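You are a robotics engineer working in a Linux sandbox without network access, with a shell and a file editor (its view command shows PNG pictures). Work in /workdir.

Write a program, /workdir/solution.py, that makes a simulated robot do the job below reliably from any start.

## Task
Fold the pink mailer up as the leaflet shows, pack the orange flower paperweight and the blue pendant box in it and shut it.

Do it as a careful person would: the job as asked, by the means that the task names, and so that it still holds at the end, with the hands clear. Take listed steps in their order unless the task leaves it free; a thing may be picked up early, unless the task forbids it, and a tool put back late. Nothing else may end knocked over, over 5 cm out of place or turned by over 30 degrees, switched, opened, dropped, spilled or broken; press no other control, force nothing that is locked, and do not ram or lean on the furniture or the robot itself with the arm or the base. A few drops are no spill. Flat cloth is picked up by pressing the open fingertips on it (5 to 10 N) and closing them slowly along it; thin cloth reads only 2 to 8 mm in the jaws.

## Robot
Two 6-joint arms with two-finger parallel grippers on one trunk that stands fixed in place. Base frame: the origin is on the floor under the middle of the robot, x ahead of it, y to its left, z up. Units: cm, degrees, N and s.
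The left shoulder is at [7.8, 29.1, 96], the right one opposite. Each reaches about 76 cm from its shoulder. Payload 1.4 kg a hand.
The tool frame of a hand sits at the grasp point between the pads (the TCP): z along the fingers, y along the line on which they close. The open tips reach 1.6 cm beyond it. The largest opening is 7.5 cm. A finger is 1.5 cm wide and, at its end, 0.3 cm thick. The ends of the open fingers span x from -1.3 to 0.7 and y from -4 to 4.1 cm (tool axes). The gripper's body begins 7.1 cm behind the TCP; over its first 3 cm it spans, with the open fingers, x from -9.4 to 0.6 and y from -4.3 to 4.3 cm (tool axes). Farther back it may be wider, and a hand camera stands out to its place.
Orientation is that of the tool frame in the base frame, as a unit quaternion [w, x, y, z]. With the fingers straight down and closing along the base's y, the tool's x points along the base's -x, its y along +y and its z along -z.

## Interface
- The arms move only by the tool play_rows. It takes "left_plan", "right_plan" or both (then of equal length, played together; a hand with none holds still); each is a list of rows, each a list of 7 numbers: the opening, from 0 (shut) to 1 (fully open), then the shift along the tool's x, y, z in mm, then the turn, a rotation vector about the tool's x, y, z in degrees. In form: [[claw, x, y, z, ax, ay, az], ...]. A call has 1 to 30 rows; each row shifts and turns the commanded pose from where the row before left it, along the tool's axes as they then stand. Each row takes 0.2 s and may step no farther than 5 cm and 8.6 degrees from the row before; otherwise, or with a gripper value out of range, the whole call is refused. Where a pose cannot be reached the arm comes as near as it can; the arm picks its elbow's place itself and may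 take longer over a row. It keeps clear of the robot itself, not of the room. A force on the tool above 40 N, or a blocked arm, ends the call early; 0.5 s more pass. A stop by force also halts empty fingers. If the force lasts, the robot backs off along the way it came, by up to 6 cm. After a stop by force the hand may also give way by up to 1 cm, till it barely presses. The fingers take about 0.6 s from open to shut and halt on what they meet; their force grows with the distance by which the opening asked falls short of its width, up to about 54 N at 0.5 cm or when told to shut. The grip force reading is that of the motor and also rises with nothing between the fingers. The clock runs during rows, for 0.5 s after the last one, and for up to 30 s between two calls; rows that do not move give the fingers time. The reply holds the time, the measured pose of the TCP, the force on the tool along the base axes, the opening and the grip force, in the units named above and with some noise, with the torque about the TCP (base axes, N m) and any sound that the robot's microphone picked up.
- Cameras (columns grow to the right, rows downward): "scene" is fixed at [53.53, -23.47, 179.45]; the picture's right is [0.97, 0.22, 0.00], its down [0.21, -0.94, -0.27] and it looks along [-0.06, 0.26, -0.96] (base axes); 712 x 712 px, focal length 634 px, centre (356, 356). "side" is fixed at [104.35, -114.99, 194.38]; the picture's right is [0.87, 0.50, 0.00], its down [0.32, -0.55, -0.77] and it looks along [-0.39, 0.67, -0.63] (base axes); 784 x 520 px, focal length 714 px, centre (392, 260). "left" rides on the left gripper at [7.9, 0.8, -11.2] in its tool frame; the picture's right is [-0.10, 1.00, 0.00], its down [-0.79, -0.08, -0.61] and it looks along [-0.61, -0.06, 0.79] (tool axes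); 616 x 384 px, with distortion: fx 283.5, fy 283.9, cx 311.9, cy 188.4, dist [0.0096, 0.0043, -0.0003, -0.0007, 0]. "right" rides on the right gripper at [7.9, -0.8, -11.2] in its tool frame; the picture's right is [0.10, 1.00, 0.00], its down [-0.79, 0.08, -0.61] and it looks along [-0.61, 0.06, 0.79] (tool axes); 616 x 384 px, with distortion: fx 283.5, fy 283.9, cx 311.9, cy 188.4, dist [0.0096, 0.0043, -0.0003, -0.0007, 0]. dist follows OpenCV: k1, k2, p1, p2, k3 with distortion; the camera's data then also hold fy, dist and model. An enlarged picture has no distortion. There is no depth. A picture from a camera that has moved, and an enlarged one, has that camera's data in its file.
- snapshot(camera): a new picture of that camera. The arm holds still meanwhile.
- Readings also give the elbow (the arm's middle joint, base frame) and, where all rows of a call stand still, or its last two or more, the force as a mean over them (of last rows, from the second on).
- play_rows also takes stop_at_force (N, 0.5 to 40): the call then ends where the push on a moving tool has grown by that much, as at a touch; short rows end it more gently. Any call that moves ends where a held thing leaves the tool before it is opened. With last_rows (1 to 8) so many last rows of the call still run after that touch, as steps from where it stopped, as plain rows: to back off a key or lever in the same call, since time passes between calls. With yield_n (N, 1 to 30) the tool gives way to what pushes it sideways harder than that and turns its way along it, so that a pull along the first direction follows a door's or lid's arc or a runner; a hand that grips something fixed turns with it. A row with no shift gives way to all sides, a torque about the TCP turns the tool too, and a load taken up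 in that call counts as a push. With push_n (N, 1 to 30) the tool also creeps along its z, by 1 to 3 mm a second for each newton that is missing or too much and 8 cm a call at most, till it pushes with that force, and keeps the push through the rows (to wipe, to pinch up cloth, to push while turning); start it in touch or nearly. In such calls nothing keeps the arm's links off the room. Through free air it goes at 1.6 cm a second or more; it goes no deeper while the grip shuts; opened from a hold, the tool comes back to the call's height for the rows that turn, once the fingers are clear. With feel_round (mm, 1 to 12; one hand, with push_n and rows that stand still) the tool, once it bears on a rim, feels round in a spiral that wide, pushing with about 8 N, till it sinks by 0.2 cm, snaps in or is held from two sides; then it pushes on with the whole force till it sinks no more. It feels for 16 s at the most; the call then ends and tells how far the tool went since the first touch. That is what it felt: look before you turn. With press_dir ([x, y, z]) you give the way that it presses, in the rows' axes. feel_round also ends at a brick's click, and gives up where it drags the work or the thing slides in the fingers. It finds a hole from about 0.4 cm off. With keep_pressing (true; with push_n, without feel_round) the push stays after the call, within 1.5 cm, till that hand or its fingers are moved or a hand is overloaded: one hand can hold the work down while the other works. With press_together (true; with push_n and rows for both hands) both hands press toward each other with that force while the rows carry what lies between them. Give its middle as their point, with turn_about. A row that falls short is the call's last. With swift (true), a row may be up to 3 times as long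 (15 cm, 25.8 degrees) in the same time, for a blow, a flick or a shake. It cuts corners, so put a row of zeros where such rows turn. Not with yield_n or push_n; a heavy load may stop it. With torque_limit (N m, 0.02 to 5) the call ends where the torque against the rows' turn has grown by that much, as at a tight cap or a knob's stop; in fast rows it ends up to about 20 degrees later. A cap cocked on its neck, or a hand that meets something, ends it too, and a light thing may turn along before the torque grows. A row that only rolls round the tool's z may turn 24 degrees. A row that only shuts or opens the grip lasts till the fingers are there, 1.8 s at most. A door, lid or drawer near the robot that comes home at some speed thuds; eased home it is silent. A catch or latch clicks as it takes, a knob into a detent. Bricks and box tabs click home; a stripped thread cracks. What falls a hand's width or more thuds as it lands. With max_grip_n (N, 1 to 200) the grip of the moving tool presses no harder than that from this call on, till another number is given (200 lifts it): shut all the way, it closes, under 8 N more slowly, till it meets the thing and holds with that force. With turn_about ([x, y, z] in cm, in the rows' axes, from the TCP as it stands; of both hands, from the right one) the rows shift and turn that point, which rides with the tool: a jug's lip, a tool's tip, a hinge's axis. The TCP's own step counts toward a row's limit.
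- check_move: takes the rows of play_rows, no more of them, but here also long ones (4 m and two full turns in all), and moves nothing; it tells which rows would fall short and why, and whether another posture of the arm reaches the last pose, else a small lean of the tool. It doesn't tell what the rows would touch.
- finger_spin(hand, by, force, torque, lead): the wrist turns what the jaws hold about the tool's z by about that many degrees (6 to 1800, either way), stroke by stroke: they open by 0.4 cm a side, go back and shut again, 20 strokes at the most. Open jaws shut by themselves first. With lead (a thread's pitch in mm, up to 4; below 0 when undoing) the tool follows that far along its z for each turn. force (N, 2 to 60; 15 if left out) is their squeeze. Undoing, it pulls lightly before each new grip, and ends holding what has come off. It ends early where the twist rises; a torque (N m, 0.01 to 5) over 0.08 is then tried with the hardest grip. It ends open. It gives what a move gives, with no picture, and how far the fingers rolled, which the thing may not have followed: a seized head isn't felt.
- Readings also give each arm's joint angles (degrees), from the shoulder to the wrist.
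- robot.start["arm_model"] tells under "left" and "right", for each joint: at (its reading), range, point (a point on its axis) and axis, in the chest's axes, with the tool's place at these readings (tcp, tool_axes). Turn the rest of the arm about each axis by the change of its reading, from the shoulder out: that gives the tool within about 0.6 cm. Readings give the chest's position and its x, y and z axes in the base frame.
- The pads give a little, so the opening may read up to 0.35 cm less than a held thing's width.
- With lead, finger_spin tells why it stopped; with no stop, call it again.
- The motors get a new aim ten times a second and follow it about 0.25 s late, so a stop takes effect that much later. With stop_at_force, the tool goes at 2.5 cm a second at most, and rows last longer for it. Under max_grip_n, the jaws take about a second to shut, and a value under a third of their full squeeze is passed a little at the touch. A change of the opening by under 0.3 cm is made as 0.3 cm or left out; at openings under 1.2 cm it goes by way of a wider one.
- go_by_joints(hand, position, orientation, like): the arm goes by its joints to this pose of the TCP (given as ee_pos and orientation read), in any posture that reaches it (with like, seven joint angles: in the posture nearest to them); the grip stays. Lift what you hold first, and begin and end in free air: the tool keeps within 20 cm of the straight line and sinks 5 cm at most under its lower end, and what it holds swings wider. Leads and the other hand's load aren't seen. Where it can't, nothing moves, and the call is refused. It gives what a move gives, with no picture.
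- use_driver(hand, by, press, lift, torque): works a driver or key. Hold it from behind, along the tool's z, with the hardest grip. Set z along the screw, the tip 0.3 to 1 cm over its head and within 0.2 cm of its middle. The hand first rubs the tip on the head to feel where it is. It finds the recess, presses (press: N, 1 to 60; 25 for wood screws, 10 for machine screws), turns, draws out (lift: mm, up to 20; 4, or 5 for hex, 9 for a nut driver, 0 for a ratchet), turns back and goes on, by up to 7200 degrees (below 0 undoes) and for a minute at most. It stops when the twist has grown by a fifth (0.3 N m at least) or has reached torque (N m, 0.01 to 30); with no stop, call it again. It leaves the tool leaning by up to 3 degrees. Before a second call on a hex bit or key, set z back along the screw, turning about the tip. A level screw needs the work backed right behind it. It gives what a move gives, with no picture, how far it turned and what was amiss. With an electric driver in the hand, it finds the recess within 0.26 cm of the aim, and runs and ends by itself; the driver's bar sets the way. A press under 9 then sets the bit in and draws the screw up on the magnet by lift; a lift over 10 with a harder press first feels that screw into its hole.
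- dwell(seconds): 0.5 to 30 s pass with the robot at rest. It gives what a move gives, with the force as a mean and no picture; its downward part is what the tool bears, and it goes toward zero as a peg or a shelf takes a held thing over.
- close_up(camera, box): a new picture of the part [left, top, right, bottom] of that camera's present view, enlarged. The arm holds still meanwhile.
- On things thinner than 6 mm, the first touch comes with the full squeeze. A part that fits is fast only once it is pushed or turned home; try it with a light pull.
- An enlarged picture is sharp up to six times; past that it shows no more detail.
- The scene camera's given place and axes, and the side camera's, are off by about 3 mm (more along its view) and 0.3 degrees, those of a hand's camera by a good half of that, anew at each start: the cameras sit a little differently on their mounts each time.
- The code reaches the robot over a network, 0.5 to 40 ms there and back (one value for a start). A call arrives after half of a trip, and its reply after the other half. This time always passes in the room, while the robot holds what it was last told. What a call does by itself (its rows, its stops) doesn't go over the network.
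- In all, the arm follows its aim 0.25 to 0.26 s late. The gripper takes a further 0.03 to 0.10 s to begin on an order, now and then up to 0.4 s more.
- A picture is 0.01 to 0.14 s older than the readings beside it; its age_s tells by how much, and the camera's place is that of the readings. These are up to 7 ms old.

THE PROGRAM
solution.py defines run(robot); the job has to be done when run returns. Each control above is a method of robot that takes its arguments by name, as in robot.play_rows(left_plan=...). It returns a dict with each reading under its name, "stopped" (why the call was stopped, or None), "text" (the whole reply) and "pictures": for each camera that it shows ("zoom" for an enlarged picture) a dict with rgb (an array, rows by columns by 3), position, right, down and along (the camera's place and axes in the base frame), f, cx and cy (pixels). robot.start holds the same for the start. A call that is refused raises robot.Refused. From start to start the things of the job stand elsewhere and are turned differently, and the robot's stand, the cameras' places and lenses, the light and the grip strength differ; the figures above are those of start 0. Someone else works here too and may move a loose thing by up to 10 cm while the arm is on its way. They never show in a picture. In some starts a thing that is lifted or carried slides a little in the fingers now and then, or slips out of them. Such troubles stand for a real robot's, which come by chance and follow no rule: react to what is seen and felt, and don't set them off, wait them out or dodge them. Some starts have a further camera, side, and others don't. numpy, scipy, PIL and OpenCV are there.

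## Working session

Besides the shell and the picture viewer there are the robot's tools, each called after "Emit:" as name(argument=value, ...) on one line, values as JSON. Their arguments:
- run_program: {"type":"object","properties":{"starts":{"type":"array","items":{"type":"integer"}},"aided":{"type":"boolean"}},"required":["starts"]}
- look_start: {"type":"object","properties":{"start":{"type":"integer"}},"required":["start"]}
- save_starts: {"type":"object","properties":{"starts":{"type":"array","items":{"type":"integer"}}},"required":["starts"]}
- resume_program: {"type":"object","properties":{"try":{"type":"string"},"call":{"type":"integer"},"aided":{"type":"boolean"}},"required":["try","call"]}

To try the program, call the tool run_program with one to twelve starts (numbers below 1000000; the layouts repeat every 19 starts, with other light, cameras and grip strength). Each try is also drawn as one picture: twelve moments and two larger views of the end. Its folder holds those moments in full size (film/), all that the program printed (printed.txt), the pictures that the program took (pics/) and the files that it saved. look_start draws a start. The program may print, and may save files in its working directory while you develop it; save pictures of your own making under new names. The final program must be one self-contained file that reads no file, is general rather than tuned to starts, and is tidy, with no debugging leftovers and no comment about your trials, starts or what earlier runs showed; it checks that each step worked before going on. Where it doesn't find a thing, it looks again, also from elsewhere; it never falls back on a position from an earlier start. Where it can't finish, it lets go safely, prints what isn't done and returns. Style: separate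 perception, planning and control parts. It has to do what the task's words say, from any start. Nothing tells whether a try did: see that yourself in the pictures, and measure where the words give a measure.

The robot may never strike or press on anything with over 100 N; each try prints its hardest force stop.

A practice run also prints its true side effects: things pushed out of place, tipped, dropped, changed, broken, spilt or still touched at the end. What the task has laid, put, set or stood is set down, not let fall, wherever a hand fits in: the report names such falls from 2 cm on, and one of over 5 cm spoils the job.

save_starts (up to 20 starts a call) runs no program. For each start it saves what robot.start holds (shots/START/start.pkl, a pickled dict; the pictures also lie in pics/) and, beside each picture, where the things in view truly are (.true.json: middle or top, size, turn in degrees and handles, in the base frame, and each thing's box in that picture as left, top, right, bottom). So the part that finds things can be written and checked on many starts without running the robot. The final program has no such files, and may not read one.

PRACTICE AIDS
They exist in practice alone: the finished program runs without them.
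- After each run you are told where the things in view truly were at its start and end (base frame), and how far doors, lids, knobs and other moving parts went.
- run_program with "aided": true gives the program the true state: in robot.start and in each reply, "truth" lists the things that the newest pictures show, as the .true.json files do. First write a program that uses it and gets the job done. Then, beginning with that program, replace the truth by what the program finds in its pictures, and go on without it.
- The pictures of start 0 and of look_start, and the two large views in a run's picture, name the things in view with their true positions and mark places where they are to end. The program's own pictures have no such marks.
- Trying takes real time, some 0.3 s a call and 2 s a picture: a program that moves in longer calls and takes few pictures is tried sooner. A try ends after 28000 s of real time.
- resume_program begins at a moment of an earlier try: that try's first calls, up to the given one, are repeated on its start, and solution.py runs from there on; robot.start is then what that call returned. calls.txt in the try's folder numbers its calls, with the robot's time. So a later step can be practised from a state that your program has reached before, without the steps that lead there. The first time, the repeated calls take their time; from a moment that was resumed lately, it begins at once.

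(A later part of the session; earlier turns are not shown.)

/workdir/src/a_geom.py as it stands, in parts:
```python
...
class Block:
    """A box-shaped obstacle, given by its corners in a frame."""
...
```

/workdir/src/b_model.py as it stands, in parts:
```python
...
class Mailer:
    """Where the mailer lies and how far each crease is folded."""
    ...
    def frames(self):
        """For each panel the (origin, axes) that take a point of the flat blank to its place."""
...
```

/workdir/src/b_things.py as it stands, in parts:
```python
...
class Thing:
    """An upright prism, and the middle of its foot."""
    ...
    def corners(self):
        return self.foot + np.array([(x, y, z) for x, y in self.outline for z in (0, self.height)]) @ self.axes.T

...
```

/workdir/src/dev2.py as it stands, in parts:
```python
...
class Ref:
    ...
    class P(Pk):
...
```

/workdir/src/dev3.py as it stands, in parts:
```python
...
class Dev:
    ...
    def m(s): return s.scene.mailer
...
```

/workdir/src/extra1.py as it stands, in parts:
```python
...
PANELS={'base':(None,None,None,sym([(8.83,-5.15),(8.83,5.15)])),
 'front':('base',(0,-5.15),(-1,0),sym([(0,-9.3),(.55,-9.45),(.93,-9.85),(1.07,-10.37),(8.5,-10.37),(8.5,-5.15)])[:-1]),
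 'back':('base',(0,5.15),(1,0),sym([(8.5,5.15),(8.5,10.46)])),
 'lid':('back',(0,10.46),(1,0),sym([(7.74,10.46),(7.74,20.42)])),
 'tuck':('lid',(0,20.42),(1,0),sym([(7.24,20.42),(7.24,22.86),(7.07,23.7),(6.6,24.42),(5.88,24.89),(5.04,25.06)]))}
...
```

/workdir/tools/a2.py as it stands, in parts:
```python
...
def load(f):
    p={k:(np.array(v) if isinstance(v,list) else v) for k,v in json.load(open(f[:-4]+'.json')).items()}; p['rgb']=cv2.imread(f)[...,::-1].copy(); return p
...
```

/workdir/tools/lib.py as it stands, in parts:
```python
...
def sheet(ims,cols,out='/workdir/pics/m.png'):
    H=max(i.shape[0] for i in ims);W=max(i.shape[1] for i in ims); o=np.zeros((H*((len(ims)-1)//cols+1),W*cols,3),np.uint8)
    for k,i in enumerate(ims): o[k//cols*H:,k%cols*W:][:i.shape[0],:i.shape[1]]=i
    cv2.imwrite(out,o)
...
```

```bash
cd /workdir; cat src/f_skills.py src/dev2.py src/dev3.py
```

```text
# ============================================================================ control: skills


DEBUG = True


class Hands(Body):
    """Carries out plans."""

    def __init__(self, robot):
        super().__init__(robot)
        self.helper, self.pinching = None, False

    def take_hold(self, scene, plan):
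        hand, hold, poses = OTHER[plan.hand], plan.hold, plan.hold_poses
        self.travel(scene, hand, poses[0])
        self.move(hand, poses[1:2], step=1.2)
        if hold.pinch:
            self.move(hand, [poses[1].but(gap=0)] * 3, max_grip_n=hold.pinch)
            if not 0.05 < self.arms[hand].gap < hold.thickness + 0.5:
                raise Stuck("the helping hand missed the card")
        turning = [pose.but(gap=0) for pose in poses[2:5] if pose.load.any()]
        self.move(hand, [poses[1].but(gap=0, load=-hold.press * Z), *turning], step=0.6, swing=3)
        self.helper, self.pinching = hand, bool(hold.pinch)
        self.way_back = max(np.linalg.norm(poses[1].tip - poses[0].tip), 4.5)

    def let_go(self, hand, gap=3.0, back=4.5):
        """Unloads a hand, opens it if it grips, and draws it back."""
        arm = self.arms[hand]
        pose = arm.aim.but(load=NO_LOAD)
        if hand == self.helper:
            self.helper, back = None, self.way_back
        if arm.gap > 0.12 and arm.grip > 3 and gap:
            self.move(hand, [pose] + [pose.but(gap=gap)] * 3, max_grip_n=200)
            pose = pose.but(gap=gap)
        self.move(hand, [pose, pose.but(-back * pose.R[:, 2])], step=1.5)

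    def work(self, hand, poses, step=1.0, swing=4.0, share=1.0, **options):
        """Moves the working hand while the helping one takes up its sideways push."""
        if not self.helper:
            return self.move(hand, poses, step, swing, **options)
        arm, helper = self.arms[hand], self.arms[self.helper]
        held = helper.aim
        for attempt in (poses, poses[-1:]):
            rows, helper_rows = [], []
            for pose in attempt:
                part = arm.rows_along([pose], step, swing)
                push = -share * pose.load[:3] * [1, 1, 0]
                twist = np.cross(pose.tip - held.tip, push) * self.pinching
                loads = np.linspace(helper.aim.load, np.r_[push[:2], held.load[2], twist], len(part) + 1)[1:]
                rows += part
                helper_rows += [row for load in loads for row in helper.rows_to(held.but(load=load))]
            if self.play({hand: rows, self.helper: helper_rows}, **options):
                return True
        return False

    def steer(self, hand, poses, most, tolerance=0.3, tries=2, step=1.0):
        """Leads the fingertips through poses, pushing harder, up to a limit, where they lag behind."""
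        arm, extra = self.arms[hand], np.zeros(3)
        for pose in poses:
            for _ in range(tries + 2 * (pose is poses[-1])):
                load = pose.load[:3] + extra
                load *= min(1, most / max(np.linalg.norm(load), 1e-6))
                self.work(hand, [pose.but(load=load)], step)
                lag = pose.tip - arm.tip
                extra = load - pose.load[:3] + 0.7 * np.linalg.solve(arm.compliance() + 0.08 * np.eye(3), lag)
                if np.linalg.norm(lag) < tolerance:
                    break

    def push_along(self, hand, poses, ways, force, lead=5):
        """Pushes the fingertips along a path, aiming just ahead of them, and harder where they stall."""
        arm, path = self.arms[hand], finely([pose.but(load=way) for pose, way in zip(poses, ways)], 0.25)
        tips, last = np.array([pose.tip for pose in path]), len(path) - 1
        at, push, aside, stalls = 0, force, np.zeros(3), 0
        while at < last - 1 and stalls < 6:
            aim = min(at + lead, last)
            way = unit(path[at].load[:3])
            self.work(hand, [path[aim].but(load=push * way + aside)], step=1.3, swing=6)
            now = at + np.linalg.norm(tips[at:aim + 8] - arm.tip, axis=1).argmin()
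            off, tangent = tips[now] - arm.tip, unit(tips[min(now + 2, last)] - tips[max(now - 2, 0)])
            aside = 0.8 * aside + 0.6 * np.linalg.solve(arm.compliance() + 0.08 * np.eye(3), off - tangent * (off @ tangent))
            push = np.clip(push + 2.2 * (0.8 - min((now - at) / (aim - at), 1.3)), 0, 2 * force + 7)
            stalls = 0 if now > at + 1 else stalls + 1
            at = now
            if DEBUG: print('   push', at, last, round(push, 1), aside, off)
        return at >= last - 3

    def lift_edge(self, scene, plan, roll, press=26, grip=20):
        hand, low = plan.hand, plan.poses[1]
        down = -press * Z

        def rolled(angle, share=1.0):
            T = turn(plan.along, angle)
            tip = plan.foot + T @ (low.tip - plan.foot)
            return Pose(tip, T @ low.R, 0, np.r_[down, share * np.cross(plan.foot - tip, down)])

        self.travel(scene, hand, plan.poses[0])
        self.move(hand, [low.but(0.4 * Z), low.but(0.4 * Z)], step=1)
        self.trim(hand)
        self.move(hand, [low.but(load=-4 * Z), low.but(load=down)], step=1)
        self.move(hand, [low.but(gap=0, load=down)] * 3, max_grip_n=grip)
        self.move(hand, [rolled(0, share) for share in (0.3, 0.6, 0.8, 1)] + [rolled(angle) for angle in np.arange(2.5, roll + 2.6, 2.5)])
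        self.wait(3)
        last = self.arms[hand].aim.but(gap=FULL_GAP)
        self.move(hand, [last] * 3, max_grip_n=200)
        self.move(hand, [last.but(load=NO_LOAD), plan.poses[-1].but(gap=FULL_GAP)], step=1.5)

    def sweep(self, scene, plan):
        """Folds a panel well past its place and holds it there, so that it springs back to its place."""
        hand, entry = plan.hand, len(plan.poses) - len(plan.angles)
        self.take_hold(scene, plan)
        self.travel(scene, hand, plan.poses[0])
        self.move(hand, plan.poses[1:entry], step=0.9)
        self.trim(hand, 0.25, 1)
        self.push_along(hand, plan.poses[entry - 1:], plan.ways[:1] + plan.ways, plan.force)
        self.wait(10)
        clear = np.abs(plan.angles - (SPRING_BACK * plan.angles[-1] - 22)).argmin()
        back = plan.poses[entry + clear:-1][::-1]
        self.work(hand, [*back, back[-1].but(-0.5 * plan.ways[clear] - 5 * back[-1].R[:, 2])], step=1.5)
        self.let_go(self.helper)

    def turn_by_ear(self, scene, plan):
        hand, poses = plan.hand, plan.poses
        self.take_hold(scene, plan)
        self.travel(scene, hand, poses[0])
        self.move(hand, poses[1:3], step=0.9)
        self.move(hand, [poses[2].but(gap=0)] * 3, max_grip_n=28)
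        if self.arms[hand].gap > 0.05:
            self.work(hand, [pose.but(gap=0) for pose in poses[3:]], step=0.6, swing=3)
            self.wait(10)
            self.work(hand, [pose.but(gap=0) for pose in poses[-2:-4:-1]], step=0.6, swing=3)
        self.let_go(hand, poses[0].gap)
        self.let_go(self.helper)

    def turn_flap(self, scene, plan):
        hand, poses = plan.hand, plan.poses
        self.take_hold(scene, plan)
        self.travel(scene, hand, poses[0])
        self.move(hand, poses[1:2], step=1.2)
        self.move(hand, [poses[1].but(gap=0)] * 3, max_grip_n=35)
        if self.arms[hand].gap > 0.05:
            turning = [pose.but(gap=0) for pose in poses[2:]]
            self.work(hand, turning, step=0.6, swing=4)
            self.wait(10)
            self.work(hand, turning[-2:-4:-1], step=0.6, swing=4)
        self.let_go(hand, poses[0].gap)
        self.let_go(self.helper)

    def squeeze_flap(self, scene, plan):
        hand, poses = plan.hand, plan.poses
        if plan.hold:
            self.take_hold(scene, plan)
        self.travel(scene, hand, poses[0])
        self.trim(hand)
        self.work(hand, poses[1:plan.shut], step=0.5)
        self.work(hand, [poses[plan.shut]] * 3 + poses[plan.shut:plan.held + 1], step=0.6, swing=3, max_grip_n=25)
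        self.wait(10)
        self.work(hand, [pose for pose in poses[plan.held + 1:] for _ in range(2)], max_grip_n=200)
        if plan.hold:
            self.let_go(self.helper)

    def shut_lid(self, scene, plan):
        hand, poses = plan.hand, plan.poses
        self.travel(scene, hand, poses[0])
        self.trim(hand)
        self.heard = ""
        for pose in poses[1:-1]:
            self.move(hand, [pose], step=0.4, swing=3)
        for force in (10, 18):
            self.move(hand, [poses[-2].but(load=-force * Z)] * 2)
        self.wait(10)
        self.move(hand, [poses[-2].but(load=NO_LOAD), poses[-1]])

    def crease_top(self, scene, plan):
        hand, poses = plan.hand, plan.creasing
        inward = -scene.mailer.way(outward(hand), 0)
        self.travel(scene, hand, poses[0])
        self.move(hand, poses[1:3], step=1)
        self.steer(hand, poses[3:-1], 5)
        presses = [poses[-2].but(load=side * inward - down * Z) for down, side in ((6, 3), (12, 6), (18, 9), (24, 10), (28, 8))]
        self.work(hand, [pose for press in presses for pose in (press, press)] + [poses[-1].but(load=3 * inward - 26 * Z)], share=0.7)
        self.wait(10)
        last = poses[-1]
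        self.work(hand, [last, last.but(2 * Z), last.but(3 * Z - 4 * last.R[:, 2])])

    def roll_in(self, scene, plan):
        """Rolls a creased side flap in and rocks the jaws on it; tells whether its tab clicked home."""
        hand, arm = plan.hand, self.arms[plan.hand]
        self.travel(scene, hand, plan.rolling[0])
        self.trim(hand)
        self.steer(hand, plan.rolling[1:], 6, step=0.6)
        self.heard = ""
        level, tilted = plan.rocking
        for grip in (12, 15, 19):
            self.work(hand, [tilted.but(gap=arm.gap + 0.6)] * 2, swing=3, max_grip_n=200)
            self.work(hand, [tilted] * 3, max_grip_n=grip)
            for _ in range(2):  # one stroke lifts the tab over the base, the other sinks it into its slot
                self.work(hand, [level.but((arm.tip - level.tip) * Z + 0.2 * Z, load=level.load + np.r_[3 * Z, 0, 0, 0])] * 2, swing=2)
                self.work(hand, [tilted.but(load=tilted.load - np.r_[1.5 * Z, 0, 0, 0])] * 2, swing=2)
                if "click" in self.heard:
                    break
            if "click" in self.heard:
                break
        self.work(hand, [level.but(load=NO_LOAD)], swing=2)
        self.let_go(hand)
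        return "click" in self.heard

    def shift(self, scene, plan):
        hand, poses = plan.hand, plan.poses
        self.travel(scene, hand, poses[0])
        self.move(hand, poses[1:2], step=1.5)
        self.move(hand, [poses[1].but(gap=0)] * 3, max_grip_n=20)
        if self.arms[hand].gap > 0.05:
            self.move(hand, [pose.but(gap=0) for pose in poses[2:]], step=2, swing=5)
        self.let_go(hand)

import base64, zlib, pickle, sys, io
np.set_printoptions(precision=2,suppress=True,linewidth=200)
class Counted:
    def __init__(s,robot,n=0,T=None): s.robot=robot; s.n=n; s.start=robot.start; s.Refused=robot.Refused; s.T=T or {}; s.take(robot.start); s.t=0
    def take(s,r):
        for t in r.get('truth',[]): s.T[t['name'].replace('pink mailer ','')]=t
        s.t=r.get('time_s',0)
    def __getattr__(s,name):
        def call(**kw):
            s.n+=1; r=getattr(s.robot,name)(**kw); s.take(r)
            if name in('play_rows','dwell','go_by_joints'):
                ex=[l[:200] for l in r['text'].split('\n') if not l.startswith(('left_','right_','chest','time_s','left joints','right joints','stops so far'))]
                if ex: print('TEXT',s.n,ex)
            return r
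        return call
class Pk(pickle.Pickler):
    def persistent_id(s,o): return 'robot' if isinstance(o,Counted) else None
    def reducer_override(s,o):
        if isinstance(o,np.ndarray) and o.size>30000: return np.zeros,(o.shape,o.dtype)
        if type(o).__name__ in globals() and type(o) is globals()[type(o).__name__] and hasattr(o,'__dict__') and type(o).__module__==Pk.__module__: return getattr,(Ref(type(o).__name__),'obj'),o.__dict__
        return NotImplemented
class Ref:
    def __init__(s,n): s.n=n
def _dump(o):
    class P(Pk):
        def persistent_id(s,o): return 'robot' if isinstance(o,Counted) else ('new',o.n) if isinstance(o,Ref) else None
    f=io.BytesIO(); P(f).dump(o); return f.getvalue()
def _load(data,robot):
    class H: pass
    class U(pickle.Unpickler):
        def persistent_load(s,k):
            if k=='robot': return robot
            h=H(); h.obj=object.__new__(globals()[k[1]]); return h
    return U(io.BytesIO(data)).load()
def mark(job,name):
    r=job.body.robot; job.body.reading=None
    open(f'mark_{name}.pkl','wb').write(zlib.compress(pickle.dumps((r.n,r.T,_dump(job))))); print('MARK',name,'call',r.n,'t',r.t)
def restore(robot):
    n,T,d=pickle.loads(zlib.decompress(base64.b64decode(STATE))); return _load(d,Counted(robot,n,T))
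def true_mailer(r):
    m=r.T['pink mailer']; return Mailer(m['centre'],m['yaw'],{k:t['now'] for k,t in r.T.items() if 'now' in t})
SHORT=lambda k:''.join(w[0].upper() for w in k.split())
def short(f): return ' '.join(f'{SHORT(k)}={v:.0f}' for k,v in f.items() if abs(v)>.9)

class Lab: pass
def proj(p,P):
    d=np.asarray(P,float)-p['position']; z=d@p['along']
    return np.stack([p['cx']+p['f']*(d@p['right'])/z,p['cy']+p.get('fy',p['f'])*(d@p['down'])/z],-1)
class Dev:
    @property
    def m(s): return s.scene.mailer
    @property
    def r(s): return s.body.robot
    def zoom(s,cam,P,half):
        c=dict(s.cams[cam])
        if cam in SIDE:
            tip,R=s.body.arms[cam].pose; y=SIDE[cam]
            c.update(position=tip+R@(np.array([7.9,.8*y,-11.2])-TIP),right=R@[-.1*y,1,0],down=R@[-.79,-.08*y,-.61],along=R@[-.61,-.06*y,.79])
        u=proj(c,P); r=half*c['f']/((np.asarray(P)-c['position'])@c['along']); H,W=c['rgb'].shape[:2]
        return s.r.close_up(camera=cam,box=[int(max(0,u[0]-r)),int(max(0,u[1]-r)),int(min(W,u[0]+r)),int(min(H,u[1]+r))])['pictures']['zoom']
    def sync(s,tag='',P=(0,3,3),half=22,cam='scene'):
        s.zoom(cam,s.m.at(*P),half); t=true_mailer(s.r); print(tag,'| moved',((t.origin-s.m.origin)@s.m.axes)[:2],t.yaw-s.m.yaw,'tilt',s.r.T['pink mailer']['tilt'],short(t.folds)); return t
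    def look(s,tag=''): s.scene.mailer=s.sync(tag)
    def loc(s,h): return (s.body.arms[h].tip-s.m.origin)@s.m.axes
    def descr(s,poses):
        out=[]
        for p in poses:
            f=-p.R[:,2]@s.m.axes; x=p.R[:,0]@s.m.axes; out.append(f'{angle_between(f,Z):.0f}@{np.degrees(np.arctan2(f[1],f[0])):.0f}/x{np.degrees(np.arctan2(x[1],x[0])):.0f}')
        return ' '.join(out)
    def plan(s,f,*a,limit=90):
        p=f(s.scene,*a); print(f.__name__,a if f is not plan_shift else '',p.hand,round(p.cost,1),s.descr(p.poses[::3]),'|',s.descr(p.hold_poses[-1:]) if p.hold else ''); assert p.cost<limit; return p
    def end(s,tag,folds):
        s.scene.mailer=s.m.folded(folds)
        for h in SIDE:
            if np.abs(s.body.arms[h].aim_joints-REST).max()>1: s.body.rest(s.scene,h)
        s.look(tag); mark(s,tag)
    def lift(s,panel,roll=40): s.body.lift_edge(s.scene,s.plan(plan_lift_edge,panel,roll),roll); s.end('L'+SHORT(panel),{panel:16})
    def sweep(s,f,*a,**k): p=s.plan(f,*a,**k); s.body.sweep(s.scene,p); s.end(SHORT(p.panel),{p.panel:.6*a[-1]})
    def shift(s,xy,yaw):
        g=Mailer(xy,yaw,s.m.folds); s.body.shift(s.scene,s.plan(plan_shift,g)); s.scene.mailer=g; s.end('S',{})
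    def back(s,ear,top): s.body.turn_by_ear(s.scene,s.plan(plan_back_wall,ear,top)); s.end('K%d'%top,{BACK:.58*top,ear:28})
    def side(s,side,limit=120):
        p=s.plan(plan_side,side,limit=limit); b=s.body; O,T,I=side_flap(side); b.take_hold(s.scene,p); s.scene.mailer=s.m.folded({BACK:87}); s.sync('held')
        if p.creasing: b.crease_top(s.scene,p); s.scene.mailer=s.m.folded({O:52,T:55,I:36}); s.sync('creased',(outward(side)*8,0,5),8,side)
        print('click',b.roll_in(s.scene,p)); b.let_go(b.helper); s.end('R'+side[0].upper(),{O:90,T:80,I:100})
def begin(robot):
    j=restore(robot); j.__class__=Dev; j.body.__class__=Hands; j.body.heard=''; j.body.helper=getattr(j.body,'helper',None); j.body.pinching=getattr(j.body,'pinching',True); return j
def trace(j,cam,P,half,keys,every=1):
    play=Body.play; k=[0]
    def traced(s,plans,**o):
        ok=play(s,plans,**o); k[0]+=1
        if k[0]%every==0:
            j.zoom(cam,j.m.at(*P),half); t=true_mailer(j.r)
            print(' ',j.r.n,''.join(h[0] for h in plans),[t.folds[x] for x in keys],'L',(s.arms['left'].tip-t.origin)@t.axes,'R',(s.arms['right'].tip-t.origin)@t.axes,'moved',((t.origin-j.m.origin)@j.m.axes)[:2],round(t.yaw-j.m.yaw),'gaps',s.arms['left'].gap,s.arms['right'].gap)
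        return ok
    Body.play=traced
    def off(): Body.play=play
    return off
```

```bash
cd /workdir; cat src/b_sight.py src/b_things.py; cat tools/lib.py tools/maps.py tools/off.py
```

```text
# ============================================================================ perception: pictures


class View:
    """A picture without distortion or colour cast, and the camera that took it."""

    def __init__(self, picture):
        self.eye = np.array(picture["position"], float)
        self.axes = np.array([picture["right"], picture["down"], picture["along"]], float).T
        self.f, self.centre, rgb = picture["f"], np.array([picture["cx"], picture["cy"]], float), picture["rgb"]
        if "dist" in picture:
            matrix = lambda fy: np.array([[self.f, 0, picture["cx"]], [0, fy, picture["cy"]], [0, 0, 1]])
            rgb = cv2.undistort(rgb, matrix(picture["fy"]), np.array(picture["dist"]), None, matrix(self.f))
        rgb = cv2.GaussianBlur(rgb.astype(np.float32), (0, 0), 0.7) + 1
        some = rgb[::4, ::4].reshape(-1, 3)
        greys = some[(some.min(1) > 0.8 * some.max(1)) & (some.max(1) > 0.6 * np.percentile(some.max(1), 90))]
        rgb /= np.median(greys, 0) if len(greys) > 100 else np.percentile(some, 90)
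        self.red, self.green, self.blue = np.moveaxis(rgb, -1, 0)
        self.bright, self.size = rgb.max(-1), np.array(rgb.shape[1::-1])
        self.vivid = 1 - rgb.min(-1) / self.bright
        warm, cool = 1 - self.green / self.red, (self.blue - self.green) / self.red
        self.pink = np.clip((warm + 1.2 * np.minimum(cool, 0) - 3 * np.maximum(cool - 0.17, 0) - 0.04) / 0.16, 0, 1)
        dark = opened((self.bright < 0.42) & (self.pink < 0.5) & (self.vivid < 0.25) | (self.bright < 0.12), 7)
        self.hidden = cv2.dilate(dark.astype(np.uint8), np.ones((5, 5))).astype(np.float32)

    def moved(self, pivot, shift, twist):
        """The same picture, with the camera turned about a point and shifted."""
        view = copy.copy(self)
        view.eye, view.axes = pivot + shift + twist @ (self.eye - pivot), twist @ self.axes
        return view

    def depth(self, points):
        return (points - self.eye) @ self.axes[:, 2]

    def project(self, points):
        local = (points - self.eye) @ self.axes
        return self.centre + self.f * local[..., :2] / np.maximum(local[..., 2:], 0.1)

    def on_level(self, pixels, height):
        """The points at a height that are seen at these pixels."""
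        flat = (np.asarray(pixels, float) - self.centre) / self.f
        rays = np.concatenate([flat, np.ones_like(flat[..., :1])], -1) @ self.axes.T
        return self.eye + rays * (height - self.eye[2]) / np.minimum(rays[..., 2:], -0.05)

    def read(self, layer, pixels, outside=0.0):
        """A layer's values at a table of pixels."""
        return cv2.remap(np.float32(layer), np.float32(pixels), None, cv2.INTER_LINEAR, borderValue=outside)


def opened(mask, width):
    disc = cv2.getStructuringElement(cv2.MORPH_ELLIPSE, (width, width))
    return cv2.morphologyEx(mask.astype(np.uint8), cv2.MORPH_OPEN, disc) > 0


def patches(mask, least=30):
    """The pixels of each connected patch of a mask, the largest first."""
    _, labels, stats, _ = cv2.connectedComponentsWithStats(mask.astype(np.uint8))
    return [np.argwhere(labels == k)[:, ::-1] for k in 1 + np.argsort(-stats[1:, 4])[:20] if stats[k, 4] >= least]


# ============================================================================ perception: the mailer


def rim_samples():
    """Points along the rims of both faces of all panels: their panels, places on the blank, and directions."""
    samples = []
    for k, (_, _, _, outline) in enumerate(PANELS.values()):
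        for a, b in zip(outline, np.roll(outline, -1, 0)):
            count = max(1, round(np.linalg.norm(b - a) / 0.6))
            samples += [(k, a + (n + 0.5) / count * (b - a) + face * CARD / 2 * Z, unit(b - a)) for n in range(count) for face in (1, -1)]
    return [np.array(column) for column in zip(*samples)]


def slab(name):
    """The planes that bound a panel, and which of them look pink: the faces and creases do, the cut edges don't."""
    hull = ConvexHull(PANELS[name][3][:, :2])
    outside = hull.points[hull.simplices].mean(1) + 0.1 * hull.equations[:, :2]
    creases = np.any([(outside @ sides[:, :2].T + sides[:, 2]).max(1) < 0 for sides in PANEL_SIDES.values()], 0)
    return np.r_[np.insert(hull.equations, 2, 0, 1), [[0, 0, 1, -CARD / 2], [0, 0, -1, -CARD / 2]]], np.r_[creases, True, True]


RIM_PANELS, RIM_POINTS, RIM_WAYS = rim_samples()
SLABS = {name: slab(name) for name in PANELS}


def rim_points(mailer, which):
    origins, axes = (np.array(part)[RIM_PANELS[which]] for part in zip(*mailer.frames().values()))
    return origins + apply(axes, RIM_POINTS[which]), apply(axes, RIM_WAYS[which])


def cast_rays(mailer, eye, targets):
    """How far each ray from an eye through a target gets, and whether it ends on pink."""
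    rays = unit(targets - eye)
    reach, pink = np.full(len(rays), np.inf), np.zeros(len(rays), bool)
    for name, (origin, axes) in mailer.frames().items():
        planes, coloured = SLABS[name]
        rate = rays @ axes @ planes[:, :3].T + 1e-12
        crossing = -((eye - origin) @ axes @ planes[:, :3].T + planes[:, 3]) / rate
        entries = np.where(rate < 0, crossing, 0)
        entry = entries.max(1)
        hit = (entry < np.where(rate > 0, crossing, np.inf).min(1)) & (entry < reach)
        reach[hit], pink[hit] = entry[hit], coloured[entries[hit].argmax(1)]
    return reach, pink


class Edges:
    """The borders of pink that a view should show of the mailer, each matched with one within reach in the picture."""

    def __init__(self, mailer, view, reach, panels=PANELS):
        which = np.flatnonzero(np.isin(RIM_PANELS, [list(PANELS).index(name) for name in panels]))
        points, ways = rim_points(mailer, which)
        across, margin = unit(np.cross(ways, points - view.eye)), max(reach / 3, 0.07)
        (near, pink), (far, other) = (cast_rays(mailer, view.eye, points + s * margin * across) for s in (1, -1))
        shown = (pink != other) & (np.minimum(near, far) > np.linalg.norm(points - view.eye, axis=1) - 0.5 - 3 * margin)
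        steps = np.linspace(-1, 1, 25) * (reach + 2 * margin)
        lines = view.project(points[:, None] + steps[:, None] * (np.where(pink, -1, 1)[:, None] * across)[:, None])
        shown &= (view.depth(points) > 4) & (view.read(view.hidden, lines, 1).max(1) < 0.5)
        profile, span = view.read(view.pink, lines)[shown], max(1, round(12 * margin / (reach + 2 * margin)))
        fall = profile[:, :-2 * span] - profile[:, 2 * span:]
        middles = steps[span:-span]
        peak = (fall - 0.2 * (middles / reach) ** 2).argmax(1)
        self.strength = fall[np.arange(len(fall)), peak]
        weights = np.maximum(fall - 0.4 * self.strength[:, None], 1e-6) * (np.abs(middles - middles[peak, None]) < 1.5 * margin)
        self.offsets = weights @ middles / weights.sum(1)
        pixels_per_cm = (lines[shown, 13] - lines[shown, 11]) / (steps[13] - steps[11])
        self.found = lines[shown, 12] + self.offsets[:, None] * pixels_per_cm
        normals = unit(view.project(points + 0.05 * ways) - view.project(points))[shown, ::-1] * [1, -1]
        self.gauge = normals * view.depth(points[shown])[:, None] / view.f
        self.which, self.reach = which[shown], reach

    def misses(self, mailer, view):
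        """How far the matched borders lie from those of a mailer, in cm."""
        return ((view.project(rim_points(mailer, self.which)[0]) - self.found) * self.gauge).sum(1)

    @property
    def matches(self):
        return np.clip(self.strength / 0.5, 0, 1) * np.exp(-((self.offsets / self.reach) ** 2))


def adjust(model, spreads, reaches, start=None):
    """The values for which a model, which gives pairs of mailer and view, fits the pictures; spreads say how far from zero they are likely."""
    x, spreads = np.zeros(len(spreads)) if start is None else start.copy(), np.array(spreads, float)
    for reach in reaches:
        edges = [Edges(mailer, view, reach) for mailer, view in model(x)]
        misses = lambda x: np.concatenate([e.misses(*pair) for e, pair in zip(edges, model(x))])
        miss, trust = misses(x), np.concatenate([np.clip(e.strength / 0.4 - 0.5, 0, 1) for e in edges])
        slopes = np.array([(misses(x + 0.01 * step) - miss) / 0.01 for step in np.diag(spreads)]).T
        scale, change = max(reach / 4, 0.06), np.zeros(len(x))
        for wide in (3, 2, 1, 1, 1):
            weights = trust / ((wide * scale) ** 2 + (miss + slopes @ change) ** 2) / 4
            change = -np.linalg.solve(slopes.T * weights @ slopes + np.eye(len(x)), slopes.T * weights @ miss + x / spreads)
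        x += change * spreads
    return x


def search_mailer(view, mailer, turns):
    """The place, anywhere in a view, at which the mailer's shape covers the pink best."""
    cell, count = 0.4, 170
    pink = view.pink - 0.4 * (1 - view.pink) * (1 - view.hidden)
    reach = np.linspace(-1, 1, 2 * count + 1) * count * cell
    seen = view.read(pink, view.project(mailer.origin + reach[:, None, None] * Y + reach[:, None] * X))
    options = []
    for angle in turns:
        turned, shape = Mailer(mailer.origin, mailer.yaw + angle, mailer.folds), np.zeros((count + 1, count + 1), np.float32)
        for name, (origin, axes) in turned.frames().items():
            shadow = view.on_level(view.project(origin + PANELS[name][3] @ axes.T), TABLE) - mailer.origin
            cv2.fillPoly(shape, [np.int32(8 * (shadow[:, :2] / cell + count / 2))], 1, shift=3)
        shape -= 0.5 * (cv2.dilate(shape, np.ones((5, 5))) - shape)
        _, score, _, corner = cv2.minMaxLoc(cv2.matchTemplate(seen, shape, cv2.TM_CCORR))
        options.append((score, angle, corner))
    _, angle, corner = max(options)
    return Mailer(mailer.origin[:2] + (np.array(corner) - count / 2) * cell, mailer.yaw + angle, mailer.folds)


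def carried_by(panel):
    """A panel and all that hang on it."""
    return [panel] + [name for child, (parent, *_) in PANELS.items() if parent == panel for name in carried_by(child)]


def fit_mailer(views, mailer, doubtful=()):
    """The mailer as views show it, from a guess that may be far out at the folds of the doubtful panels."""
    shifted = lambda x: Mailer(mailer.origin[:2] + x[:2], mailer.yaw + x[2], {
        name: fold + change for (name, fold), change in zip(mailer.folds.items(), np.r_[0, x[3:], np.zeros(len(PANELS))])})
    model = lambda x: [(shifted(x), view) for view in views]
    mailer = shifted(adjust(model, [1, 1, 3], (1, 0.7, 0.45, 0.3)))
    for panel in doubtful:
        def likeness(angle):
            matches = np.concatenate([Edges(mailer.folded({panel: angle}), view, 0.25, carried_by(panel)).matches for view in views])
            return (matches - 0.35).sum() - abs(angle - mailer.folds[panel]) / 20
        step = 2 if panel in ("back wall", "lid") else 4
        mailer = mailer.folded({panel: max(np.arange(0, 121, step), key=likeness)})
    spreads = [0.5, 0.5, 2] + [6 if name in doubtful else 2.5 for name in PANELS][1:]
    return shifted(adjust(model, spreads, (0.6, 0.45, 0.3, 0.2, 0.2)))


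def agreement(view, mailer, reach=0.3):
    """The share of the mailer's borders that a view shows in their places, and their number."""
    matches = Edges(mailer, view, reach).matches
    return matches.sum() / (len(matches) + 5), len(matches)


# ============================================================================ perception: the other things

WEIGHT, BOX = "orange flower paperweight", "blue pendant box"
BOARD_HALF, BOARD_HEIGHT = (11, 6.5), 1.1
SHAPES = {  # outline and height
    "board": (np.array([(1, 1), (-1, 1), (-1, -1), (1, -1)]) * BOARD_HALF, BOARD_HEIGHT),
    BOX: (np.array([(1, 1), (-1, 1), (-1, -1), (1, -1)]) * [2.5, 3.5], 2.0),
    WEIGHT: (2.2 * np.array([(cos(a), sin(a)) for a in range(0, 360, 15)]), 2.2),
}
LEAFLET_SLANT = 30
DRAWINGS = np.array([(10.1, 5.5), (-10.3, 5.3)] + [(x, 14.3) for x in (-15.3, -5.2, 4.9)] + [(x, 21.9) for x in (-15.3, -5.2, 4.9, 15)])


class Thing:
    """An upright prism, and the middle of its foot."""

    def __init__(self, name, foot, yaw):
        self.name, self.foot, self.yaw, self.axes = name, np.array(foot, float), yaw, turn(Z, yaw)
        self.outline, self.height = SHAPES[name]

    def corners(self):
        return self.foot + np.array([(x, y, z) for x, y in self.outline for z in (0, self.height)]) @ self.axes.T

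    def block(self):
        return Block([*self.outline.min(0), 0], [*self.outline.max(0), self.height], self.foot, self.axes)


def fit_thing(view, name, pixels, level):
    """The thing on a level whose outline fits a patch best, and by how many cm it misses."""
    ways = np.array([(cos(a), sin(a)) for a in range(0, 360, 10)]).T
    middle = view.on_level((pixels.min(0) + pixels.max(0)) / 2, level + SHAPES[name][1] / 2)
    extent, scale = (pixels @ ways).max(0), view.depth(middle) / view.f
    thing = lambda x: Thing(name, (x[0], x[1], level), x[2])
    misses = lambda x: ((view.project(thing(x).corners()) @ ways).max(0) - extent) * scale
    best = min((least_squares(misses, [*middle[:2], yaw], loss="soft_l1", f_scale=0.15) for yaw in (0, 45, 90, 135)), key=lambda fit: fit.cost)
    return thing(best.x), np.abs(best.fun).mean()


def purple(view):
    return (view.blue > 1.2 * view.green) & (view.red > 0.97 * view.green) & (view.blue > 1.08 * view.red)


def find_board(view):
    for pixels in patches(opened(purple(view), 3))[:1]:
        felt = view.on_level(pixels, TABLE + BOARD_HEIGHT)[:, :2]
        middle, (length, width), yaw = cv2.minAreaRect(np.float32(felt))
        if min(length, width) > 9:
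            return Thing("board", (*middle, TABLE), yaw + 90 * (width > length))
    return None


def find_item(view, name, level):
    """The paperweight or the box, or None; level gives the height of what carries a thing at a place."""
    red, green, blue = view.red, view.green, view.blue
    if name == WEIGHT:
        colour = (red > 1.28 * green) & (green > 1.15 * blue) & (red > 0.45)
    else:
        colour = (blue > 1.25 * red) & (green > 1.1 * red) & (blue > 0.25)
    felt = np.zeros(colour.shape, np.uint8)
    for pixels in patches(opened(purple(view), 3))[:1]:
        cv2.fillConvexPoly(felt, cv2.convexHull(pixels), 1)
    pale = (cv2.erode(felt, np.ones((5, 5))) > 0) & (green > 0.88 * blue) & (green > 0.9)  # print or glare, where it shows against the board
    fits = []
    for pixels in patches(cv2.morphologyEx(np.uint8(opened(colour | pale, 3)), cv2.MORPH_CLOSE, np.ones((5, 5))))[:8]:
        if colour[pixels[:, 1], pixels[:, 0]].mean() > 0.04:
            fits.append(fit_thing(view, name, cv2.convexHull(pixels)[:, 0], level(view.on_level(pixels.mean(0), TABLE + 2))))
    thing, miss = min(fits, key=lambda fit: fit[1], default=(None, 9))
    return thing if miss < 0.3 else None


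def find_leaflet(view, mailer):
    """The leaflet's stand as an obstacle, or None; it is known by the places of its drawings."""
    drawings = [pixels.mean(0) for pixels in patches(opened(view.pink > 0.25, 5), 60)]
    drawings = np.array([spot for spot in drawings if min(mailer.distances(view.on_level(spot, TABLE)).values()) > 1])
    slant, options = turn(X, -LEAFLET_SLANT), [(3.0, None, None)]
    for spot in drawings[:4]:
        for yaw in range(-180, 180):
            axes = turn(Z, yaw) @ slant
            layout = np.insert(DRAWINGS, 1, 0, 1) @ axes.T
            foot = view.on_level(spot, TABLE + layout[0, 2]) - layout[0]
            misses = np.linalg.norm(view.project(foot + layout)[:, None] - drawings, axis=-1).min(1) * view.depth(foot) / view.f
            options.append((np.minimum(misses[1:], 4).mean(), foot, axes))
    _, foot, axes = min(options, key=lambda option: option[0])
    return None if foot is None else Block((-21, 0, 0), (21, 25, 31), foot, axes)


def find_table(view):
    """The table's near right corner and its axes: along the front edge to the right, to the back, and up."""
    wood = opened((view.vivid > 0.2) & (view.green > 1.1 * view.blue), 7)
    top = cv2.blur(np.float32((view.bright > 0.6) & (view.vivid < 0.15)), (3, 3))
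    beyond_it = np.maximum(wood, 0.35 * opened(view.bright < 0.4, 7))
    steps, options = np.arange(-60, 60.0), []
    for yaw in range(-135, -29):
        axes = turn(Z, yaw)
        places = [45, -5, TABLE] - steps[:, None, None] * axes[:, 0] + steps[:, None] * axes[:, 1]
        on, off = (view.read(layer, view.project(places)) for layer in (top, beyond_it))
        right, front = (on[2:] * off[:-2]).sum(1)[:60], (on[:, 2:] * off[:, :-2]).sum(0)[:60]
        options.append((right.max() + front.max(), places[right.argmax() + 1, front.argmax() + 1], axes))
    return max(options, key=lambda option: option[0])[1:]
"""from lib import * : library without the experiment"""
import sys,types,json,pickle,glob,os,time,re
mod=types.ModuleType('sol'); sys.modules['sol']=mod; G=mod.__dict__
for f in 'a_geom b_model b_sight b_things c_plan e_steps d_ctrl f_skills g_job dev2'.split():
    p=f'/workdir/src/{f}.py'
    if os.path.exists(p): exec(compile(open(p).read(),p,'exec'),G)
globals().update({k:v for k,v in G.items() if not k.startswith('__')})
def pic(path):
    d=json.load(open(path[:-4]+'.json')); d['rgb']=cv2.imread(path)[...,::-1].copy(); return d
def draw(path,view,m,size=712):
    im=cv2.imread(path); k=size/im.shape[1]; im=cv2.resize(im,None,fx=k,fy=k); e=Edges(m,view,.3)
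    for p,w in zip(view.project(rim_points(m,e.which)[0]),e.matches): cv2.circle(im,tuple(np.int32(np.round(p*k*4))),4,(0,255,0) if w>.5 else (255,0,0),-1,cv2.LINE_AA,2)
    return im
def sheet(ims,cols,out='/workdir/pics/m.png'):
    H=max(i.shape[0] for i in ims);W=max(i.shape[1] for i in ims); o=np.zeros((H*((len(ims)-1)//cols+1),W*cols,3),np.uint8)
    for k,i in enumerate(ims): o[k//cols*H:,k%cols*W:][:i.shape[0],:i.shape[1]]=i
    cv2.imwrite(out,o)
def marked(run,name):
    n,T,_=pickle.loads(zlib.decompress(open(f'/workdir/runs/{run}/mark_{name}.pkl','rb').read())); m=T['pink mailer']
    return Mailer(m['centre'],m['yaw'],{k:t['now'] for k,t in T.items() if 'now' in t})
import os; os.environ['OMP_NUM_THREADS']=os.environ['OPENBLAS_NUM_THREADS']='1'
import sys; sys.path.insert(0,'/workdir/tools')
from lib import *
def both(k,v): return {'left '+k:v,'right '+k:v}
S={}; f={}
S['liftF']=(dict(f),plan_lift_edge,FRONT,42); f[FRONT]=17
S['sweepF']=(dict(f),plan_front_wall,157); f[FRONT]=88
S['liftLE']=(dict(f),plan_lift_edge,'left back ear',36); f['left back ear']=14
S['K52']=(dict(f),plan_back_wall,'left back ear',52); f.update({'left back ear':28,BACK:24})
S['K88']=(dict(f),plan_back_wall,'left back ear',88); f[BACK]=43
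S['liftLI']=(dict(f),plan_lift_edge,'left inner wall',40); f.update(both('inner wall',18))
S['LFE']=(dict(f),plan_ear,'left front ear',152); f.update(both('front ear',89)); f['left back ear']=14
S['LBE']=(dict(f),plan_ear,'left back ear',152); f.update(both('back ear',89)); f[BACK]=38
S['R1']=(dict(f),plan_side,'right'); f.update({BACK:90,**dict(zip(side_flap('right'),(90,80,100)))})
S['L2']=(dict(f),plan_side,'left'); f.update(zip(side_flap('left'),(90,80,100)))
S['turnLW']=(dict(f),plan_turn_wing,'left lid wing',108); f['left lid wing']=62
S['sqLW']=(dict(f),plan_squeeze_wing,'left lid wing'); f.update(both('lid wing',90))
S['turnT']=(dict(f),plan_turn_tuck_flap,90); f[TUCK]=50
S['sqT']=(dict(f),plan_squeeze_tuck_flap); f.update({TUCK:82,LID:35})
S['shut']=(dict(f),plan_shut)
XS,YS,AS=(32,36,40,44,48),range(-24,25,6),range(-150,-29,15)
def one(k):
    f,fn,*a=S[k]; t=time.time()
    C=np.array([[[fn(Scene(Mailer((x,y),w,f),{}),*a).cost for w in AS] for y in YS] for x in XS]); np.save(f'/workdir/pics/map_{k}.npy',C); print(k,round((time.time()-t)/C.size,2),flush=True)
def show(k,C=None):
    C=np.load(f'/workdir/pics/map_{k}.npy') if C is None else C; print(k,'(blocks y=-24..24; chars yaw -150..-30; .=>90)')
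    for i,x in enumerate(XS): print(x,' '.join(''.join('.' if c>=90 else str(int(c//10)) for c in r) for r in C[i]))
if __name__=='__main__':
    import multiprocessing as mp
    with mp.Pool(2) as p: p.map(one,sys.argv[1:] or list(S),1)
"""offline: exec solution.py with a kinematic stand-in robot"""
import pickle,sys,numpy as np,time,os
os.chdir('/tmp'); G={'__name__':'sol'}
import types; mod=types.ModuleType('sol'); sys.modules['sol']=mod; G=mod.__dict__
exec(compile(open('/workdir/solution.py').read(),'solution.py','exec'),G)
class Fake:
    Refused=RuntimeError
    def __init__(s): s.start=pickle.load(open('/workdir/shots/9/start.pkl','rb')); s.start['truth']=[]
    def __getattr__(s,n):
        def f(**kw):
            for h in('left','right'):
                if h+'_plan' in kw: assert 0<len(kw[h+'_plan'])<=30
            return {'stopped':None,'text':'','pictures':{**s.start['pictures'],'zoom':s.start['pictures']['scene']}}
        return f
def play(self,plans,**o):
    for h in plans:
        a=self.arms[h]; a.read_joints=a.aim_joints-a.offset; a.read_pose=G['forward'](h,a.read_joints); a.gap=max(a.aim.gap,.3); a.grip=20*(a.aim.gap==0 and 'max_grip_n' in o or a.aim.gap==0 and a.grip>0)
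    return True
G['Body'].play=play
if 'Dev' in G: G['Dev'].sync=lambda s,*a,**k:s.m; G['mark']=lambda *a:None
if __name__=='__main__':
    t=time.time(); G['run'](Fake()); print('cpu',round(time.time()-t,1))
```

```bash
cd /workdir; cat > tools/lay.py <<'E'
import sys; sys.path.insert(0,'/workdir/tools')
from lib import *
L=pickle.load(open('/workdir/pics/layouts.pkl','rb'))
K=3.0
def px(P): P=np.asarray(P,float); return np.int32(np.stack([(55-P[...,1])*K,(95-P[...,0])*K],-1))
def canvas(s):
    im=np.full((int(95*K),int(125*K),3),200,np.uint8); o,yaw,(bf,by),lf,(c,ax),items=L[s]
    cv2.fillPoly(im,[px([c,c-113*ax[:,0],c-113*ax[:,0]+70*ax[:,1],c+70*ax[:,1]])],(255,255,255))
    cv2.rectangle(im,tuple(px([16.4,43])),tuple(px([0,-43])),(90,90,90),1)
    cv2.fillPoly(im,[px(Thing('board',bf,by).corners()[::2])],(200,120,170))
    for n,(f,y) in items.items(): cv2.fillPoly(im,[px(Thing(n,f,y).corners()[::2])],(0,140,255) if n==WEIGHT else (255,80,0))
    b=Block((0,0,0),(1,1,1)); b.__dict__.update(lf); foot=b.centre-b.axes@(b.half*[0,1,1]); top=foot+b.axes[:,2]*31
    cv2.polylines(im,[px([foot-21*b.axes[:,0],foot+21*b.axes[:,0],top+21*b.axes[:,0],top-21*b.axes[:,0]])],True,(0,120,0),2)
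    for y in(30,-30): cv2.circle(im,tuple(px([6,y])),4,(0,0,0),-1)
    cv2.putText(im,str(s),(5,20),0,.7,(0,0,0),2); return im
def put(im,m,col=(180,150,255),fill=True):
    for n,(o,a) in m.frames().items():
        p=[px(o+PANELS[n][3]@a.T)]
        if fill: cv2.fillPoly(im,p,col)
        cv2.polylines(im,p,True,(120,60,160) if fill else col,1)
if __name__=='__main__':
    ims=[]
    for s in range(19):
        im=canvas(s); put(im,Mailer(L[s][0],L[s][1])); put(im,Mailer((41,10),-85),(0,0,255),False); ims.append(im)
    sheet(ims,5)
E
timeout 100 python3 tools/lay.py; sed -n 1,108p src/extra1.py | grep -n "def \|calib" ; cat /tmp/maps.log
```

```text
1:def mirror(P): return [(-u,v) for u,v in P[::-1]]
2:def sym(P): return P+mirror(P)
17:def panel_frames(ang):
24:def undist(p):
28:def pinkness(rgb):
30:def moved(p,x,c):
32:def flat_samples():
45:def fit_flat(p,Mp,MR,c,x0=None):
62:def aim(az,tilt,roll=0):
65:def azim(h,p): return np.degrees(np.arctan2(p[1]-30*SIDE[h],p[0]-6))
66:def calib(b,h,poses):
74:def lean(b,az,tilt,x):
77:def loc(b,h): return (b.tip(h)-b.Mp)@b.MR
79:def rep(b,tag,h=None,cam=None,P=(0,3,4),half=20):
82:def hold(b,h,P,R,F=12):
84:def unhold(b,h,up=3):
86:def edge_lift(b,h,H,d,r,R,gap=3,F=7,amax=40,da=4):
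95:def pinch_roll(b,h,H,d,r,x,a=.8,G=8,N=12,roll=35,side=0,tag='',hold=0):
98:    def pose(g,ang,up=0,n=0,share=1):
liftF 0.05
liftLE 0.05
K52 0.76
```

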